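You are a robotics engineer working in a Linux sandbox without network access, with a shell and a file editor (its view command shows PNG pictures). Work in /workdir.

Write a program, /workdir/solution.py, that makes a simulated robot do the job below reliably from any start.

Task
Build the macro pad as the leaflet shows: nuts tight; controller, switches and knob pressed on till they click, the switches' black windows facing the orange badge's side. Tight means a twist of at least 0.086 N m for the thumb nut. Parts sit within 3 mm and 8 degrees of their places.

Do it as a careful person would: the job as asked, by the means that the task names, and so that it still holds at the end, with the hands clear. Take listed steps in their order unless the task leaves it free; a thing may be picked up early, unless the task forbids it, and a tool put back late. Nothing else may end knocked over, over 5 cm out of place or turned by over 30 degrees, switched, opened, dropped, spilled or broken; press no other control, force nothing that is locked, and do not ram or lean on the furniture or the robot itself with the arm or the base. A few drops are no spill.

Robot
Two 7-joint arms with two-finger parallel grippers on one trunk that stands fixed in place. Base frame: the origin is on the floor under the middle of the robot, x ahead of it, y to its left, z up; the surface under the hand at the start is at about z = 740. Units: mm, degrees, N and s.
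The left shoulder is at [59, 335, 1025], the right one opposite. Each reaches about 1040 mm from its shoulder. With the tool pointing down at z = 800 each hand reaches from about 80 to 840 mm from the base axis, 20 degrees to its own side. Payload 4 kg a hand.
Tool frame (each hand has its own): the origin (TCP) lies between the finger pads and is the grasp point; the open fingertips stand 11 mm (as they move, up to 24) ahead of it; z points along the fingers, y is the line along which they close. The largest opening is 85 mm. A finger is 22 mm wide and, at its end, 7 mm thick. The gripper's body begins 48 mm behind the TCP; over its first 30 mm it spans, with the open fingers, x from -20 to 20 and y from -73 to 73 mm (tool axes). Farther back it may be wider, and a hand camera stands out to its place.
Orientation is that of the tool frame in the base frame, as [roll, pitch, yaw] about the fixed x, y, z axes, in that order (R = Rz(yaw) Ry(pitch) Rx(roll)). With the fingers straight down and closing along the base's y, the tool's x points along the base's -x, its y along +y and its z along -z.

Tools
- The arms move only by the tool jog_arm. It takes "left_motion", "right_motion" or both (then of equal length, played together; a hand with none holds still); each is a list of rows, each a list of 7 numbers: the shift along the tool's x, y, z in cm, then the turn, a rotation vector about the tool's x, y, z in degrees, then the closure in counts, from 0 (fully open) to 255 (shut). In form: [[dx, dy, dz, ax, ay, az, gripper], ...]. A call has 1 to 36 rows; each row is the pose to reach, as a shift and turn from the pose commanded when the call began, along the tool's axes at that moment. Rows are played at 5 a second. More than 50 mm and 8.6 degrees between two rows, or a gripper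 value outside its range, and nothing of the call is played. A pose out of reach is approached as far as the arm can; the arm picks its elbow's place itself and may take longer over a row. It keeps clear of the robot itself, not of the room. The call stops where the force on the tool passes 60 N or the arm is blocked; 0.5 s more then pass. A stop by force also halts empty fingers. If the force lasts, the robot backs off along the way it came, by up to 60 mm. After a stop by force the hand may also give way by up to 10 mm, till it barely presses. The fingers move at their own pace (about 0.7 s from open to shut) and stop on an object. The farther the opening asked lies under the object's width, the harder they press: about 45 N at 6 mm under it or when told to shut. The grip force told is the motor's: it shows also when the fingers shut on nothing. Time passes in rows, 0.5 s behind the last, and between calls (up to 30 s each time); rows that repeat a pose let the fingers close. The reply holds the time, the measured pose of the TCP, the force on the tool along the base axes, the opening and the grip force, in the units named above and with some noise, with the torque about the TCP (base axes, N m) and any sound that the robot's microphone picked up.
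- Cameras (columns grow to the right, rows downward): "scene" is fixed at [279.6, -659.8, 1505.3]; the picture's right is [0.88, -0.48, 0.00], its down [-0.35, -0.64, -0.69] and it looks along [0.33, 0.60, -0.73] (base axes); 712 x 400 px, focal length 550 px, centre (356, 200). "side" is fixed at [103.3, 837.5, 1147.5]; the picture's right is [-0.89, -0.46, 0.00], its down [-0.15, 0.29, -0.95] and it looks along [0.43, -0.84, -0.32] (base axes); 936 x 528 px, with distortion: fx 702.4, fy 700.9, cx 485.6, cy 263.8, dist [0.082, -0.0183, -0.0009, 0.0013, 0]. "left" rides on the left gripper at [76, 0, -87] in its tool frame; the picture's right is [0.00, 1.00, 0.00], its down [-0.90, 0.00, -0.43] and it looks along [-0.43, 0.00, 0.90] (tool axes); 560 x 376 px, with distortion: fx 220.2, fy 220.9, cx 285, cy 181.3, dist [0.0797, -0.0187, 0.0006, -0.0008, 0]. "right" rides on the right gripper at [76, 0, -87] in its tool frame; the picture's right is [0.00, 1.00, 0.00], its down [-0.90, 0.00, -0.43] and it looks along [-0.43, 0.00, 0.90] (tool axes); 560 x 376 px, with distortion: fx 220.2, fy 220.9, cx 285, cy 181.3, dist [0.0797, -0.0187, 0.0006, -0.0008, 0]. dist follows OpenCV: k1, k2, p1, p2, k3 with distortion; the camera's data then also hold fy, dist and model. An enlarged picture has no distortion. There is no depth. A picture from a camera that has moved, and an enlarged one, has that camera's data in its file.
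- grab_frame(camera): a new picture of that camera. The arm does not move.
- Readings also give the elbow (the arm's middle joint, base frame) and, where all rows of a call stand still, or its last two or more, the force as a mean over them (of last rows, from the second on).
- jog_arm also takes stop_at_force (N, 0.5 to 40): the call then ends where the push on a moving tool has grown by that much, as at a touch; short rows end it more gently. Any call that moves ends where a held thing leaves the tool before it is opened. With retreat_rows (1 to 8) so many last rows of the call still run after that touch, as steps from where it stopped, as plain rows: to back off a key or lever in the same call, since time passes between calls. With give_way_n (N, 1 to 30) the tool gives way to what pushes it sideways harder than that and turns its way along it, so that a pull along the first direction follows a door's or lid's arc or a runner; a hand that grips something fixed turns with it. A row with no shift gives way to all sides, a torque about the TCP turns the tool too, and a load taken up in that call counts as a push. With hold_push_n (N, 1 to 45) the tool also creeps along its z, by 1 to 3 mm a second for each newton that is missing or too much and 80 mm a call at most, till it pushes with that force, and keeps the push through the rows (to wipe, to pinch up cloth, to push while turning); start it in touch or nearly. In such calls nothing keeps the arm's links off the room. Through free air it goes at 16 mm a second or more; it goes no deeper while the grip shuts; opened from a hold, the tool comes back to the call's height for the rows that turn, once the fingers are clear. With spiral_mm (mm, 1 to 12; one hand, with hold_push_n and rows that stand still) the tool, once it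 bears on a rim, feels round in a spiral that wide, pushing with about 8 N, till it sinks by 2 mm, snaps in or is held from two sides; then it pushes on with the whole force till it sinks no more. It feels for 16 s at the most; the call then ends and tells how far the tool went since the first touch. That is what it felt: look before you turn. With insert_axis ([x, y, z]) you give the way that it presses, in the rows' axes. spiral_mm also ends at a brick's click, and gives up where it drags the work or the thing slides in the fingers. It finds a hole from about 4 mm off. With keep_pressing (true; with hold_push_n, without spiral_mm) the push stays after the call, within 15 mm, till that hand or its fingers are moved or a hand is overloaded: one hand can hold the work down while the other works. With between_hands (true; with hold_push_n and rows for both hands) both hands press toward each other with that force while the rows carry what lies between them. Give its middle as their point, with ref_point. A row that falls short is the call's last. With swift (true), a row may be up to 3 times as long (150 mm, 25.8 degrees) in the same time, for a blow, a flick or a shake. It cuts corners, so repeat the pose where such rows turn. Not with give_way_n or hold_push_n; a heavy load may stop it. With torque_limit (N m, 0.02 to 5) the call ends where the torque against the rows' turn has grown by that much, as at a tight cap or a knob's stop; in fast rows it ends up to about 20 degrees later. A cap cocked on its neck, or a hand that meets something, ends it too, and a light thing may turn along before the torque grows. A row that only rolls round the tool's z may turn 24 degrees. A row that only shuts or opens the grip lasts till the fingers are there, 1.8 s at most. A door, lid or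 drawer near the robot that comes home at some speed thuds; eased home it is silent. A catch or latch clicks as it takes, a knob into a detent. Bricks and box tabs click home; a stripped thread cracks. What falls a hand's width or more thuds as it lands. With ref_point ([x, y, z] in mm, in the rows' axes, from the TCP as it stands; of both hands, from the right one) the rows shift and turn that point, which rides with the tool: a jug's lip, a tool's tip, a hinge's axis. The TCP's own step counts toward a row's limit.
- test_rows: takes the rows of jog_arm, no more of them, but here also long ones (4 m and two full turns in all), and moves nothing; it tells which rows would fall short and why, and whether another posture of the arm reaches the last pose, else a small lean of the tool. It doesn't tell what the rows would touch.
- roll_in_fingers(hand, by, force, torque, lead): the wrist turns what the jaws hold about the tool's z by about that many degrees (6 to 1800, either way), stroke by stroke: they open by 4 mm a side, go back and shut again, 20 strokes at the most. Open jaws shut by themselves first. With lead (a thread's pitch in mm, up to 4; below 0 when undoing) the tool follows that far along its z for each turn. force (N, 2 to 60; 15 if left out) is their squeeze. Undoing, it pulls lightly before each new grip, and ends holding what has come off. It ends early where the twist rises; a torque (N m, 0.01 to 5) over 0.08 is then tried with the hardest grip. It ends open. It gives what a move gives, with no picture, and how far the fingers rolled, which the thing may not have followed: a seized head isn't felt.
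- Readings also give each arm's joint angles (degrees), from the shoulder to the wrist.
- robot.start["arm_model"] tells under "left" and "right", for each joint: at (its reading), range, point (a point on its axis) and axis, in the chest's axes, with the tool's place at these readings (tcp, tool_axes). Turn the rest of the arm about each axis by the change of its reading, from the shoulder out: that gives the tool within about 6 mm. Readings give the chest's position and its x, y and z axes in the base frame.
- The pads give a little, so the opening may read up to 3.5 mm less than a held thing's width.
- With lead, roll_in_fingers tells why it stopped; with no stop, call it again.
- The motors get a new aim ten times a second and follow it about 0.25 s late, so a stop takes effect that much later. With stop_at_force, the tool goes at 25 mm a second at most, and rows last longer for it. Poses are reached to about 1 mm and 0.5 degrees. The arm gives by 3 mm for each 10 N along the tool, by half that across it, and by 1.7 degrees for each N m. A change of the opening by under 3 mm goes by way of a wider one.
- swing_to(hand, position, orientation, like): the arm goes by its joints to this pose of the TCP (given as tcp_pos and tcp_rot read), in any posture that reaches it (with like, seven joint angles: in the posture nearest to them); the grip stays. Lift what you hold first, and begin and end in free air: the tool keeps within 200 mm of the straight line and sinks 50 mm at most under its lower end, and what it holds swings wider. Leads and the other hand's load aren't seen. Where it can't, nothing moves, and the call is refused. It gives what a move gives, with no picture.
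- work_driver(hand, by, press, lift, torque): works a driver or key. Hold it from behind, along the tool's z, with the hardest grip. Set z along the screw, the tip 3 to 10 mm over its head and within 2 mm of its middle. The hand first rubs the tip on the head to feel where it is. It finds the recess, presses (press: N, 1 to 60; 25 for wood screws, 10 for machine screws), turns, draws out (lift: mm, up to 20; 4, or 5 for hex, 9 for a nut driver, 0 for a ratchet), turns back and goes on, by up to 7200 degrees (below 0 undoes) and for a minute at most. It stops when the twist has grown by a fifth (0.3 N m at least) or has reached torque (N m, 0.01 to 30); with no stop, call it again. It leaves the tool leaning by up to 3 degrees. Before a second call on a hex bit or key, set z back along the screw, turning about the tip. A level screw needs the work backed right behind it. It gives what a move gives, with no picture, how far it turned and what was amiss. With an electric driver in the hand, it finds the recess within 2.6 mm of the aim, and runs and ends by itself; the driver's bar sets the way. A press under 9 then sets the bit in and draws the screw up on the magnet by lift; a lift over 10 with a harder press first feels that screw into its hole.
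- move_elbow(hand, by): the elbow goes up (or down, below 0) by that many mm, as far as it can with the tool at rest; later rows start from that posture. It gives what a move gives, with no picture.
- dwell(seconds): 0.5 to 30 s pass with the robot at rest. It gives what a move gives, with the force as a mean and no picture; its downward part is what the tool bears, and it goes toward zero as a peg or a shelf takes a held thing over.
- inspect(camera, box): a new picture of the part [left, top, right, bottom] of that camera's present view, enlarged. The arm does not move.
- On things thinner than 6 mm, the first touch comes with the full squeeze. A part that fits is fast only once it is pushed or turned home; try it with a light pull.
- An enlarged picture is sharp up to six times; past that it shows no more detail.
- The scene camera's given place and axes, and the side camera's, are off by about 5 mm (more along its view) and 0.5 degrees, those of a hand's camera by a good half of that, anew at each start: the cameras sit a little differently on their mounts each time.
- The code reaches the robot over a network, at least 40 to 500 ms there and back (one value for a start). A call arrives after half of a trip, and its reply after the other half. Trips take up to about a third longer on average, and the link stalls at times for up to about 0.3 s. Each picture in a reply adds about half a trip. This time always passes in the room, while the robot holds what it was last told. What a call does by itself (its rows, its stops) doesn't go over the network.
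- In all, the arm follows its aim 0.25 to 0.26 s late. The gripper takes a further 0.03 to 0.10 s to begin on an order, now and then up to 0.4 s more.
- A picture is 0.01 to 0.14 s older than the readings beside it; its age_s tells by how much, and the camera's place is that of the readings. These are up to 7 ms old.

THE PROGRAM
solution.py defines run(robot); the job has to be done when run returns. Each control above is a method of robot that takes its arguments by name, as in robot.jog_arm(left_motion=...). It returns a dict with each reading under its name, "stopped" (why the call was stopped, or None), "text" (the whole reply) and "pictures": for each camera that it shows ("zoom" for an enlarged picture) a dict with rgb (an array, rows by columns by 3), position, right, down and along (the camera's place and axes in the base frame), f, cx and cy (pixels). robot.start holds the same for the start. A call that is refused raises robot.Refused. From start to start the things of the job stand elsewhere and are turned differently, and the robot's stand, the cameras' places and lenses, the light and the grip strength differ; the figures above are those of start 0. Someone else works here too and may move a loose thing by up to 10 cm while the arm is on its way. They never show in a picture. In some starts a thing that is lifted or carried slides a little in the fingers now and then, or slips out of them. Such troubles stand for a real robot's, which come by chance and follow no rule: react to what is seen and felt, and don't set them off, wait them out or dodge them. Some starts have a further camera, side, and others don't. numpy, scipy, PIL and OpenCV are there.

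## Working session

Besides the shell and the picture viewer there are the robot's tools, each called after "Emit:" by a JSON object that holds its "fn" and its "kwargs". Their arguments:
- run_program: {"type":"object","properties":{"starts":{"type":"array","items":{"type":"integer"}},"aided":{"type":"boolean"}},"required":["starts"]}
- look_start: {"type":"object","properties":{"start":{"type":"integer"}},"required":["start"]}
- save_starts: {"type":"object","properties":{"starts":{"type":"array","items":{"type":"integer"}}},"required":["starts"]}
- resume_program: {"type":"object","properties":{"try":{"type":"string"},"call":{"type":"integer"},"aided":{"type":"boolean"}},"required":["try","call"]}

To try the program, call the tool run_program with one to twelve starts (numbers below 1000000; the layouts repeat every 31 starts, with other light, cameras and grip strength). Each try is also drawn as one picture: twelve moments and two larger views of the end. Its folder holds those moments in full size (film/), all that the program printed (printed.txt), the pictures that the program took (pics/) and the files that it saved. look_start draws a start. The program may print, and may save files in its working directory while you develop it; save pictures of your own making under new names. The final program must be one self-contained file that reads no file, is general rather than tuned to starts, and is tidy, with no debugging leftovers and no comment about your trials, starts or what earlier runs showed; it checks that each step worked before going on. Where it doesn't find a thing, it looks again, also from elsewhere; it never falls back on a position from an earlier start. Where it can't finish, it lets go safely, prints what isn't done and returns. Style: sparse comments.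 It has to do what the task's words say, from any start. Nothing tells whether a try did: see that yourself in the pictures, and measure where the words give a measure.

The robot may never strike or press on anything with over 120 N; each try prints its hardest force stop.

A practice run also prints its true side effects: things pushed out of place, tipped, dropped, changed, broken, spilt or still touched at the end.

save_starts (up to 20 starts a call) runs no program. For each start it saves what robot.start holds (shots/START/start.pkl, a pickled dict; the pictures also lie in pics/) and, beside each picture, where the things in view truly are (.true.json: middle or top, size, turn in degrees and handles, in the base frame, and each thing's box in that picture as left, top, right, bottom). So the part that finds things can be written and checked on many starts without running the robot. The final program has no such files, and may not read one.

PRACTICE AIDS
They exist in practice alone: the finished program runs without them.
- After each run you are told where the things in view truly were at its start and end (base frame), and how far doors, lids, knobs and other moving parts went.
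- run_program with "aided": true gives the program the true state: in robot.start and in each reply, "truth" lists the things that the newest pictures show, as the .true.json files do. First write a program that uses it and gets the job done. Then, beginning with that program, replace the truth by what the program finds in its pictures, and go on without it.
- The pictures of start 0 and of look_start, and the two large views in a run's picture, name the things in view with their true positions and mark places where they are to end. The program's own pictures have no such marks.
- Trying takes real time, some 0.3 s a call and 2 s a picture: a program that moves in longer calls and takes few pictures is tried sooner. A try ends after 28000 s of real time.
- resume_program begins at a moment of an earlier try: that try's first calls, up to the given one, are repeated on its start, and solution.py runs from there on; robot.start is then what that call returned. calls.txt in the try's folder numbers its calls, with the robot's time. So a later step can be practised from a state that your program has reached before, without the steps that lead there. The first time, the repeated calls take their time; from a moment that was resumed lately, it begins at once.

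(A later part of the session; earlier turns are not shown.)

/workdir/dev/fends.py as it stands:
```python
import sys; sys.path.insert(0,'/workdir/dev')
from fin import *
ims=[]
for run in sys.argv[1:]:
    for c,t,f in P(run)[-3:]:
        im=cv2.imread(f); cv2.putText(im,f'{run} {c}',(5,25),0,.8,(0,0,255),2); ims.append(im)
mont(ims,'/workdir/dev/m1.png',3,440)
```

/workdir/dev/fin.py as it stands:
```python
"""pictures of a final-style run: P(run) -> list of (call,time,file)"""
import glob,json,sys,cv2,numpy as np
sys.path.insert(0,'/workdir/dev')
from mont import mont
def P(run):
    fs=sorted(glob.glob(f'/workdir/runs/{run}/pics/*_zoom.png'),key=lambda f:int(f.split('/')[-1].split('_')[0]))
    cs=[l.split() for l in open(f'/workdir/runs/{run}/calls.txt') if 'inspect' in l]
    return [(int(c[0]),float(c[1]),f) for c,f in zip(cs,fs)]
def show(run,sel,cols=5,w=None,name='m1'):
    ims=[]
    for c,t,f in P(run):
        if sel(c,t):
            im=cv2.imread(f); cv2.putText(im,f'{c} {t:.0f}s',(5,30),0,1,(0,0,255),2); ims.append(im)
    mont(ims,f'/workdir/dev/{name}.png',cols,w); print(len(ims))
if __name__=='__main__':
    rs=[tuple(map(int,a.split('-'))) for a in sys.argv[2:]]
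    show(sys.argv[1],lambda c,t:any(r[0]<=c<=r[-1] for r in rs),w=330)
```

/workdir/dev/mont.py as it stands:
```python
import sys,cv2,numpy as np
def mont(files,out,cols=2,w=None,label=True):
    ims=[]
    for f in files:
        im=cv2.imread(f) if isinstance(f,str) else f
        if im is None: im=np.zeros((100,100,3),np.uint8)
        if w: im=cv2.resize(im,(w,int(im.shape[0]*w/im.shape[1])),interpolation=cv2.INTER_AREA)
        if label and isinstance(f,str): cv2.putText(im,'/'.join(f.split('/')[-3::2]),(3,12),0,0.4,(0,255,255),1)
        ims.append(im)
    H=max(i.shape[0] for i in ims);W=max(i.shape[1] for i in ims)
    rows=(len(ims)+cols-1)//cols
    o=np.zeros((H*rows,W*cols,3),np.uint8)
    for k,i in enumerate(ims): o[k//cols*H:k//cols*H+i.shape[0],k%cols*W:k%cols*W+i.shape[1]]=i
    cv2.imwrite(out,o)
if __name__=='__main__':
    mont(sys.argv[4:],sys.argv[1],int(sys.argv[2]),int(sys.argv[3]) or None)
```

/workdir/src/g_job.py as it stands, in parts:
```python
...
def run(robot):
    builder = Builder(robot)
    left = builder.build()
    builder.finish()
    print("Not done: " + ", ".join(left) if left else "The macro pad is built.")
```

View /workdir/dev/m1.png

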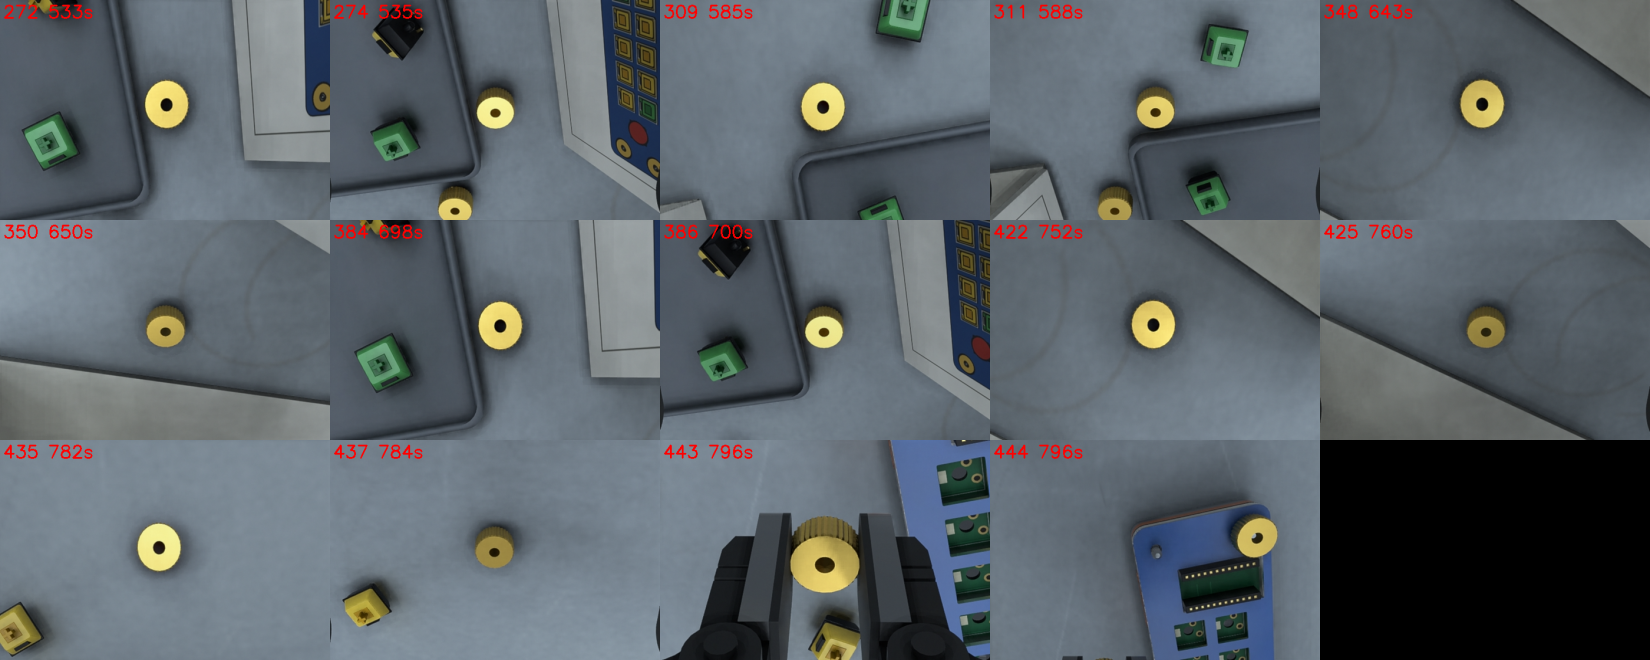

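Emit:
{"fn": "run_program", "kwargs": {"starts": [62,64,68,76]}}

```text
start 62: the program ran to its end; ended at 1369 s after 658 calls; force stops 0; side effects: none; picture: runs/047_start62/film.png
truly, at the start (base frame, mm): steel base middle [543.0, 10.0, 754.0], turned -90.0 degrees; bottom frame middle [635.0, 303.0, 754.0], turned -78.0 degrees; pad circuit board middle [552.0, 285.0, 762.0], turned -78.0 degrees; spacer frame middle [469.0, 267.0, 754.0], turned -78.0 degrees; switch plate middle [718.0, 320.0, 753.0], turned -78.0 degrees; thumb nut middle [451.0, 21.0, 745.0], turned 120.0 degrees; thumb nut middle [390.0, -246.0, 745.0], turned 106.0 degrees; thumb nut middle [669.0, -313.0, 750.0], turned -146.0 degrees; thumb nut middle [344.0, -45.0, 745.0], turned 126.0 degrees; plug-in controller middle [626.0, -178.0, 750.0], turned 85.0 degrees; pad switch middle [630.0, -39.0, 747.0], turned -107.0 degrees; pad switch middle [640.0, 101.0, 747.0], turned -43.0 degrees; pad switch middle [706.0, -302.0, 751.0], turned 165.0 degrees; pad switch middle [537.0, -279.0, 755.0], turned 64.0 degrees; pad switch middle [476.0, -29.0, 747.0], turned 90.0 degrees; pad switch middle [670.0, -357.0, 747.0], turned 162.0 degrees
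truly, at the end (base frame, mm): steel base middle [544.0, 11.0, 754.0], turned -91.0 degrees; bottom frame middle [544.0, 10.0, 752.0], turned -91.0 degrees; pad circuit board middle [544.0, 10.0, 765.0], turned -91.0 degrees; spacer frame middle [544.0, 10.0, 758.0], turned -91.0 degrees; switch plate middle [544.0, 10.0, 761.0], turned -91.0 degrees; thumb nut middle [565.0, 92.0, 767.0], turned -164.0 degrees; thumb nut middle [527.0, 93.0, 767.0], turned 6.0 degrees; thumb nut middle [556.0, -71.0, 767.0], turned -140.0 degrees; thumb nut middle [526.0, -71.0, 767.0], turned -173.0 degrees; plug-in controller middle [552.0, 71.0, 767.0], turned -91.0 degrees; pad switch middle [534.0, -8.0, 761.0], turned -92.0 degrees; pad switch middle [554.0, 29.0, 761.0], turned -91.0 degrees; pad switch middle [533.0, -27.0, 761.0], turned -91.0 degrees; pad switch middle [553.0, -9.0, 761.0], turned -91.0 degrees; pad switch middle [535.0, 49.0, 761.0], turned -91.0 degrees; pad switch middle [552.0, -28.0, 761.0], turned -91.0 degrees
thumb nut 2: the fingers did not get the thumb nut
The macro pad is built.

start 64: the program ran to its end; ended at 1800 s after 800 calls; force stops 0; side effects: none; picture: runs/047_start64/film.png
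truly, at the start (base frame, mm): steel base middle [469.0, 110.0, 754.0], turned 180.0 degrees; bottom frame middle [680.0, 304.0, 754.0], turned -80.0 degrees; pad circuit board middle [596.0, 290.0, 762.0], turned -80.0 degrees; spacer frame middle [512.0, 276.0, 754.0], turned -80.0 degrees; switch plate middle [764.0, 318.0, 753.0], turned -80.0 degrees; thumb nut middle [701.0, 40.0, 745.0], turned 22.0 degrees; thumb nut middle [642.0, -103.0, 749.0], turned 138.0 degrees; thumb nut middle [468.0, -37.0, 745.0], turned -40.0 degrees; thumb nut middle [381.0, 15.0, 745.0], turned -11.0 degrees; plug-in controller middle [617.0, 46.0, 746.0], turned 72.0 degrees; pad switch middle [646.0, 5.0, 747.0], turned -147.0 degrees; pad switch middle [351.0, -170.0, 747.0], turned -16.0 degrees; pad switch middle [678.0, -118.0, 751.0], turned 35.0 degrees; pad switch middle [396.0, -166.0, 747.0], turned 76.0 degrees; pad switch middle [450.0, -189.0, 747.0], turned -142.0 degrees; pad switch middle [450.0, -86.0, 747.0], turned 100.0 degrees
truly, at the end (base frame, mm): steel base middle [468.0, 111.0, 754.0], turned 179.0 degrees; bottom frame middle [469.0, 111.0, 752.0], turned 179.0 degrees; pad circuit board middle [469.0, 111.0, 765.0], turned 180.0 degrees; spacer frame middle [469.0, 111.0, 758.0], turned 179.0 degrees; switch plate middle [469.0, 111.0, 761.0], turned 179.0 degrees; thumb nut middle [550.0, 129.0, 767.0], turned 14.0 degrees; thumb nut middle [386.0, 97.0, 767.0], turned 4.0 degrees; thumb nut middle [550.0, 91.0, 767.0], turned 32.0 degrees; thumb nut middle [386.0, 127.0, 767.0], turned -20.0 degrees; plug-in controller middle [529.0, 104.0, 767.0], turned 180.0 degrees; pad switch middle [431.0, 121.0, 761.0], turned 180.0 degrees; pad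 switch middle [469.0, 120.0, 761.0], turned 179.0 degrees; pad switch middle [488.0, 120.0, 761.0], turned 179.0 degrees; pad switch middle [450.0, 121.0, 761.0], turned 179.0 degrees; pad switch middle [507.0, 120.0, 761.0], turned 179.0 degrees; pad switch middle [430.0, 102.0, 761.0], turned 179.0 degrees
green switch 2: the green switch slipped out of the fingers
green switch 2: the right hand did not get there: stopped in row 1 (right hand): the held thing left the tool; the commanded pose is now the measured one
yellow switch 4: the yellow switch slipped out of the fingers
yellow switch 7: the yellow switch slipped out of the fingers
yellow switch 7: the left hand did not get there: stopped in row 1 (left hand): the held thing left the tool; the commanded pose is now the measured one
The macro pad is built.

start 68: the program ran to its end; ended at 1708 s after 789 calls; force stops 0; side effects: none; picture: runs/047_start68/film.png
truly, at the start (base frame, mm): steel base middle [425.0, 126.0, 754.0], turned -86.0 degrees; bottom frame middle [700.0, 249.0, 754.0], turned -72.0 degrees; pad circuit board middle [619.0, 223.0, 762.0], turned -72.0 degrees; spacer frame middle [538.0, 197.0, 754.0], turned -72.0 degrees; switch plate middle [781.0, 275.0, 753.0], turned -72.0 degrees; thumb nut middle [561.0, -330.0, 745.0], turned -82.0 degrees; thumb nut middle [697.0, -57.0, 745.0], turned 153.0 degrees; thumb nut middle [367.0, -225.0, 745.0], turned 78.0 degrees; thumb nut middle [553.0, 41.0, 745.0], turned 48.0 degrees; plug-in controller middle [646.0, 17.0, 746.0], turned -153.0 degrees; pad switch middle [655.0, -46.0, 747.0], turned -38.0 degrees; pad switch middle [501.0, 71.0, 747.0], turned 109.0 degrees; pad switch middle [643.0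, 89.0, 747.0], turned 120.0 degrees; pad switch middle [374.0, -174.0, 747.0], turned -68.0 degrees; pad switch middle [746.0, -327.0, 748.0], turned -23.0 degrees; pad switch middle [483.0, -5.0, 747.0], turned 89.0 degrees
truly, at the end (base frame, mm): steel base middle [425.0, 127.0, 754.0], turned -87.0 degrees; bottom frame middle [424.0, 127.0, 752.0], turned -87.0 degrees; pad circuit board middle [424.0, 127.0, 765.0], turned -87.0 degrees; spacer frame middle [424.0, 127.0, 758.0], turned -87.0 degrees; switch plate middle [424.0, 127.0, 761.0], turned -87.0 degrees; thumb nut middle [443.0, 46.0, 767.0], turned -127.0 degrees; thumb nut middle [402.0, 208.0, 767.0], turned 106.0 degrees; thumb nut middle [413.0, 44.0, 767.0], turned 140.0 degrees; thumb nut middle [440.0, 210.0, 767.0], turned 130.0 degrees; plug-in controller middle [428.0, 188.0, 767.0], turned -87.0 degrees; pad switch middle [434.0, 128.0, 761.0], turned -87.0 degrees; pad switch middle [432.0, 166.0, 761.0], turned -88.0 degrees; pad switch middle [433.0, 147.0, 761.0], turned -88.0 degrees; pad switch middle [414.0, 146.0, 761.0], turned -87.0 degrees; pad switch middle [436.0, 89.0, 761.0], turned -87.0 degrees; pad switch middle [413.0, 165.0, 761.0], turned -87.0 degrees
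yellow switch 2: the fingers did not get the yellow switch
The macro pad is built.

start 76: the program ran to its end; ended at 3208 s after 2086 calls; force stops 0; side effects: none; picture: runs/047_start76/film.png
truly, at the start (base frame, mm): steel base middle [403.0, 146.0, 754.0], turned -176.0 degrees; bottom frame middle [580.0, 377.0, 754.0], turned -70.0 degrees; pad circuit board middle [594.0, 40.0, 750.0], turned -5.0 degrees; spacer frame middle [419.0, 320.0, 754.0], turned -70.0 degrees; switch plate middle [660.0, 406.0, 753.0], turned -70.0 degrees; thumb nut middle [756.0, 262.0, 745.0], turned 178.0 degrees; thumb nut middle [704.0, 4.0, 745.0], turned 120.0 degrees; thumb nut middle [556.0, 174.0, 745.0], turned 2.0 degrees; thumb nut middle [455.0, 27.0, 745.0], turned -40.0 degrees; plug-in controller middle [656.0, -98.0, 750.0], turned 0.0 degrees; pad switch middle [745.0, -7.0, 747.0], turned -26.0 degrees; pad switch middle [697.0, 183.0, 747.0], turned -86.0 degrees; pad switch middle [715.0, -191.0, 751.0], turned -36.0 degrees; pad switch middle [595.0, -105.0, 748.0], turned 95.0 degrees; pad switch middle [582.0, 239.0, 747.0], turned 5.0 degrees; pad switch middle [442.0, -54.0, 747.0], turned 58.0 degrees
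truly, at the end (base frame, mm): steel base middle [401.0, 145.0, 754.0], turned -177.0 degrees; bottom frame middle [401.0, 145.0, 752.0], turned -177.0 degrees; pad circuit board middle [401.0, 145.0, 765.0], turned -177.0 degrees; spacer frame middle [401.0, 145.0, 758.0], turned -177.0 degrees; switch plate middle [401.0, 145.0, 761.0], turned -177.0 degrees; thumb nut middle [320.0, 127.0, 767.0], turned 162.0 degrees; thumb nut middle [482.0, 168.0, 767.0], turned -169.0 degrees; thumb nut middle [484.0, 130.0, 767.0], turned 74.0 degrees; thumb nut middle [318.0, 157.0, 767.0], turned -85.0 degrees; plug-in controller middle [411.0, 45.0, 749.0], turned -174.0 degrees; pad switch middle [745.0, -7.0, 747.0], turned -26.0 degrees; pad switch middle [697.0, 183.0, 747.0], turned -86.0 degrees; pad switch middle [715.0, -191.0, 751.0], turned -36.0 degrees; pad switch middle [595.0, -105.0, 748.0], turned 95.0 degrees; pad switch middle [582.0, 239.0, 747.0], turned 5.0 degrees; pad switch middle [442.0, -54.0, 747.0], turned 58.0 degrees
bottom frame: the bottom frame slipped out of the fingers
bottom frame: the bottom frame slipped out of the fingers
circuit board: the circuit board slipped out of the fingers
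circuit board: the circuit board slipped out of the fingers
circuit board: the circuit board stays covered
circuit board: the circuit board stays covered
circuit board: the circuit board stays covered
thumb nut 3: the thumb nut 3 did not come tight
controller: the controller slipped out of the fingers
controller: the controller did not go into its place
controller: the controller did not go into its place
controller: the controller did not go into its place
controller: the controller did not go into its place
controller: the controller did not go into its place
controller: the controller did not go into its place
controller: the controller did not go into its place
controller: the controller did not go into its place
controller: the controller did not click home
controller: the controller did not click home
controller: the controller slipped out of the fingers
Not done: controller, green switch 1, green switch 2, yellow switch 1, yellow switch 2, yellow switch 3, yellow switch 4, yellow switch 5, yellow switch 6, yellow switch 7, yellow switch 8, knob, final check
```

```bash
cd /workdir && python3 dev/fends.py 047_start62 047_start64 047_start68 && cp dev/m1.png dev/m2.png && python3 - <<'E'
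r='047_start76'
L=[l.split() for l in open(f'runs/{r}/calls.txt') if l[0].isdigit()]
t=[float(l[1]) for l in L]; d=[0]+[round(b-a,1) for a,b in zip(t,t[1:])]
s=[int(L[i][0]) for i in range(len(L)) if d[i]>9.5]
print(s)
import subprocess
k=[x for x in s if x-1 in s][-1]
subprocess.run(['python3','dev/fin.py',r,f'{k}-{k+200}'])
E
```

```text
52
[715, 716, 717, 718, 719, 720, 721, 722, 758, 759, 760, 761, 762, 763, 764, 811, 812, 813, 814, 815, 816, 817, 908, 909, 910, 911, 912, 913, 914]
```

View /workdir/dev/m2.png

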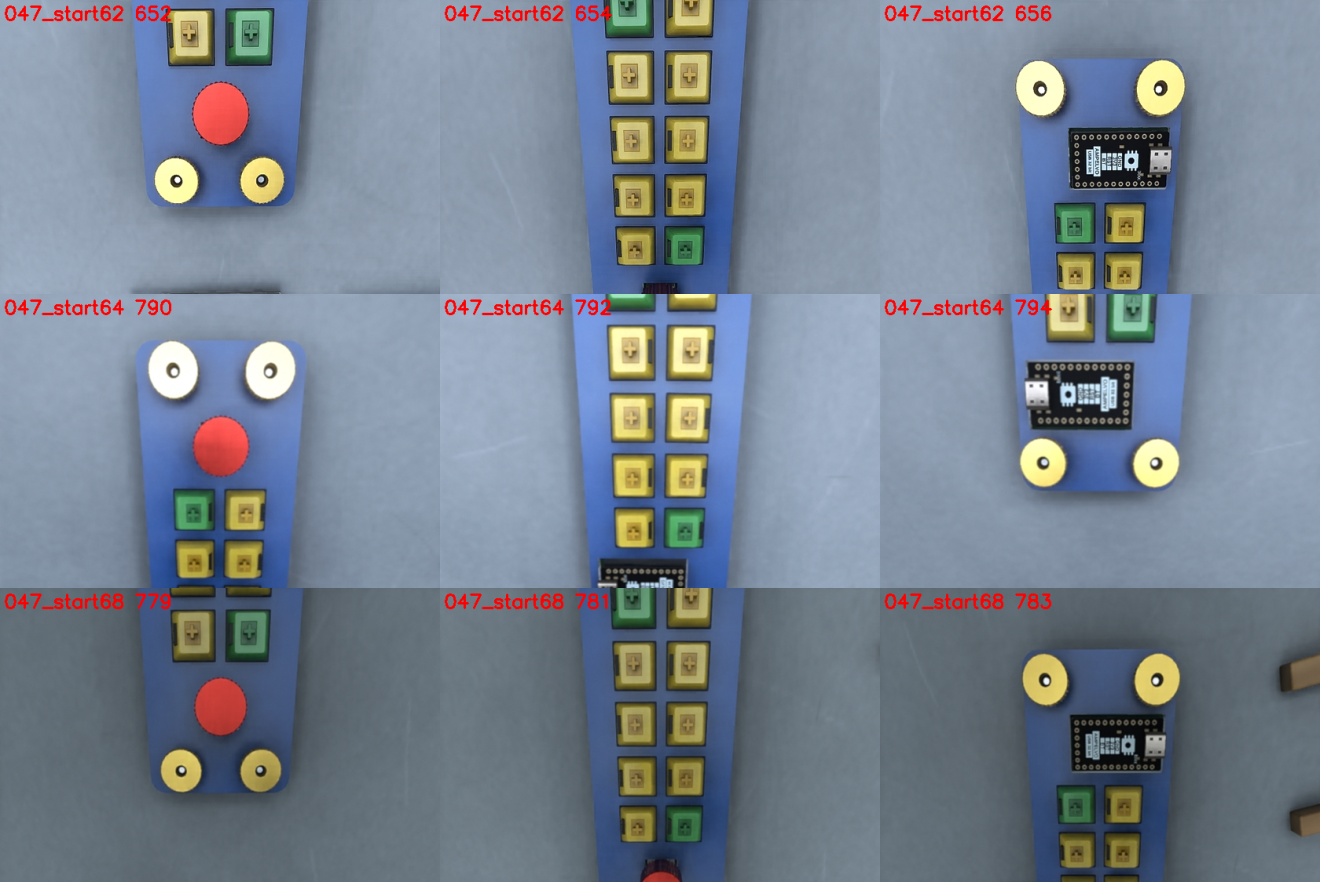

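View /workdir/dev/m1.png

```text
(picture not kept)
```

```bash
cd /workdir; grep -n "TUMBLE" src/*.py | cut -c1-220; grep -n "^CONTROLLER" -A9 src/c_parts.py; grep -n "^Hold\|class Hold" -A8 src/*.py | cut -c1-200; sed -n '31,135p' src/e_grips.py; python3 dev/fin.py 047_start76 1840-2086
```

```text
src/c_parts.py:37:BLOCK_TUMBLE = (0, 15, 30, 45, 80, 100, 135, 180), (0, 4, 20, 50, 36, 36, 70, 80)
src/c_parts.py:38:SWITCH_TUMBLE = (2, 9, 18, 25, 31, 42, 66, 74, 87, 104, 114, 130, 180), (0, 35, 35, 8, 8, 55, 55, 44, 55, 36, 36, 66, 80)
src/c_parts.py:44:        f"{colour} switch", colour, 4, Hold((0, 0, 2.8), 0, 11.5, 2.4, 6.2, 9.0, 2.8, (0, 0, 0.4), (15.4, 15.4), SWITCH_TUMBLE),
src/c_parts.py:57:    "thumb nut", "brass", 360, Hold((0, 0, 5.5), 0, 15.6, 10, 10.5, 9.0, 5.0, (0, 0, 7.5), (15.6, 15.6), BLOCK_TUMBLE),
src/c_parts.py:61:    "knob", "red", 360, Hold((0, 0, 7.0), 0, 17.7, 10, 16.0, 12.5, 7.0, (0, 0, 9.0), (17.7, 17.7), BLOCK_TUMBLE),
src/c_parts.py:65:    "controller", None, 1, Hold((0, -6.7, 3.2), 90, 18.1, 10, 7.8, 6.5, 2.9, (0, 0, 7.0), (18.1, 33.5), BLOCK_TUMBLE),
64:CONTROLLER = Shape(
65-    "controller", None, 1, Hold((0, -6.7, 3.2), 90, 18.1, 10, 7.8, 6.5, 2.9, (0, 0, 7.0), (18.1, 33.5), BLOCK_TUMBLE),
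66-    (box(9, 16.5, (6.2, 7.8)), DARK),
67-    *[(box((s * 6.35, s * 8.9), (-16.1, 14.3), (3.9, 6.2)), DARK) for s in (-1, 1)],
68-    *[(box((s * 7.2, s * 8.05), (-15.2, 13.6), (0, 3.9)), HIDDEN) for s in (-1, 1)],
69-    (box(4.45, (10, 17.4), (7.8, 11)), HIDDEN),
70-    *[(box(half, span, (7.8, 7.84)), BRIGHT)
71-      for half, span in ((2.4, (1.6, 6.4)), (2.8, (-6.3, 0.8)), (4.8, (-9.1, -6.8)), (4, (-11.6, -9.1)))])
72-SHAPES = [NUT, CONTROLLER, GREEN, YELLOW, KNOB]
73-
src/c_parts.py:36:Hold = namedtuple("Hold", "tips closing width squeeze top hover rim waist spans tumble")
src/c_parts.py-37-BLOCK_TUMBLE = (0, 15, 30, 45, 80, 100, 135, 180), (0, 4, 20, 50, 36, 36, 70, 80)
src/c_parts.py-38-SWITCH_TUMBLE = (2, 9, 18, 25, 31, 42, 66, 74, 87, 104, 114, 130, 180), (0, 35, 35, 8, 8, 55, 55, 44, 55, 36, 36, 66, 80)
src/c_parts.py-39-
src/c_parts.py-40-
src/c_parts.py-41-def switch_shape(colour):
src/c_parts.py-42-    """The origin is under the flange; the window is on the -y side. A hard squeeze would shoot the tapered top out."""
src/c_parts.py-43-    return Shape(
src/c_parts.py-44-        f"{colour} switch", colour, 4, Hold((0, 0, 2.8), 0, 11.5, 2.4, 6.2, 9.0, 2.8, (0, 0, 0.4), (15.4, 15.4), SWITCH_TUMBLE),

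def release_costs(shape, held):
    """For each of the tool's leans, how bad it is to let the held part go there: by its tilt and by its drop."""
    tilts = np.degrees(np.arccos(np.clip(UPWARD @ held.R[:, 2], -1, 1)))
    drops = (UPWARD @ held(shape.corners).T).min(1) - (UPWARD @ FINGER_ENDS.T).min(1)
    return np.interp(tilts, *shape.hold.tumble) + 3 * np.maximum(drops, 0) + 0.02 * np.abs(LEANS)


def final_grips(shape, pose, floor):
    hold = shape.hold
    for way in range(0, 360, 15 if shape.round else 180) if pose.tilt < 42 else ():
        tool, back = reach_down(pose.R @ tool_down(hold.closing + way), pose(hold.tips), hold.width, floor + 0.5)
        if back < 0.8:
            yield Grip(0.0, tool, vec(*hold.tips), hold.width, True, squeeze=hold.squeeze)


def moving_grips(shape, pose, floor):
    """Grips across a level axis, about which the part can be turned upright."""
    hold, up = shape.hold, pose.R[:, 2]
    if not shape.round:
        axes = zip(pose.R.T, hold.spans)
    elif 12 < pose.tilt < 168:
        axes = [(unit(np.cross(up, EZ)), hold.width)]
    else:
        axes = [(rz(yaw)[0], hold.width) for yaw in range(0, 180, 30)]
    pitches, rolls = (-52, -42, -30, -20, -12, 0, 12, 20, 30, 38), (0, 9, -9, 18, -18)
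    for (axis, width), sign, pitch, roll in product(axes, (1, -1), pitches, rolls):
        y = sign * axis
        z = unit(y * y[2] - EZ)
        R = np.c_[np.cross(y, z), y, z] @ turn([roll, -pitch, 0])
        for bite, aside in product((2.5, -1.0) if pose.tilt < 12 else (2.5,), (0, 6, -6)):
            tool, back = reach_down(R, pose(hold.waist) + R @ vec(aside, 0, bite), width, floor + 1)
            if back < bite + 2.5 and abs(R[2, 1]) < 0.55:
                cost = 30 + 0.4 * abs(roll) + 0.04 * abs(pitch) + back - bite + 1.5 * abs(aside)
                yield Grip(cost + release_costs(shape, tool.inv() @ pose).min(), tool, vec(*hold.waist), width, False)


def rough_grips(shape, pose, floor):
    """Grips at any turn and lean, to get a part out of a tight place."""
    corners, middle = pose(shape.corners), pose(shape.middle)
    for yaw, pitch, roll in product(range(0, 360, 15), (0, 15, -15, 28, -28, 38, -42), (0, 12, -12, 24, -24)):
        R = tool_down(yaw) @ turn([roll, -pitch, 0])
        low, high = np.sort(corners @ R[:, 1])[[0, -1]]
        for aside in (0, 6, -6):
            tool, back = reach_down(R, middle + R @ vec(aside, (low + high) / 2 - middle @ R[:, 1], 4), high - low, floor + 1)
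            if back < 7.5:
                cost = 60 + 2 * (high - low) + abs(aside) + 0.2 * abs(pitch) + 0.6 * abs(roll) + 2 * back
                yield Grip(cost, tool, shape.middle, high - low, False)


def sheet_grips(sheet, pose, floor):
    """The fingertips are rounded: they hold an edge only if it comes well up their pads."""
    pitches, rolls = (0, 6, -6, 12, -12, 18, -18, 25, -25), (0, 4, -4, 8, -8)
    for (tips, closing, width, top), way, pitch, roll in product(sheet.handles, (0, 180), pitches, rolls):
        R = pose.R @ tool_down(closing + way) @ turn([roll, pitch, 0])
        deeper = width / 2 * abs(math.sin(math.radians(roll)))
        tool, back = reach_down(R, pose(tips) + R[:, 2] * deeper, width, floor)
        bite = top - tips[2] - back
        if bite + 11 * abs(math.tan(math.radians(pitch))) > 3:
            cost = abs(tips[0]) * (0.012 * sheet.thick + 0.06) + 0.25 * abs(pitch) + 1.5 * abs(roll) + 8 * max(3.4 - bite, 0)
            yield Grip(cost + 30, tool, tips, width, False, back > 0)
            if sheet is not BASE and not closing and not roll and abs(pitch) < 7 and abs(tips[0]) < 50:
                yield Grip(cost, tool, tips, width, True, back > 0)
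    if sheet.thick < 4 and pose.p[2] < floor + 5:
        yield from corner_grips(pose, floor)


def corner_grips(pose, floor, places=(0, 9, -9)):
    """With the hand leaning far over, the corners of the pads catch a thin plate that lies flat."""
    kinds = (-52, 12, True), (-52, 42, False), (-40, 52, False), (38, 56, False)
    for (lean, cost, final), way, x in product(kinds, (0, 180), places):
        point, corner = vec(x, 0, 0), vec(math.copysign(11, lean), 0, tip_ahead(2 * HALF_WIDTH))
        tool = Pose(pose(point).clip((-np.inf, -np.inf, floor)), pose.R @ tool_down(way, lean)) @ Pose(-corner)
        yield Grip(cost + abs(x), tool, point, 2 * HALF_WIDTH, final, grounded=True, squeeze=3)


def squeezed(held, point, is_round):
    """A part's pose in the tool once the fingers have centred it and turned it flat to their pads."""
    if is_round:
        axis = unit(EY - held.R[:, 2] * held.R[1, 2])
    else:
        k = np.abs(held.R[1]).argmax()
        axis = held.R[:, k] * np.sign(held.R[1, k])
    R = swing(axis, EY) @ held.R
    return Pose(held(point) * vec(1, 0, 1) - R @ point, R)
69
```

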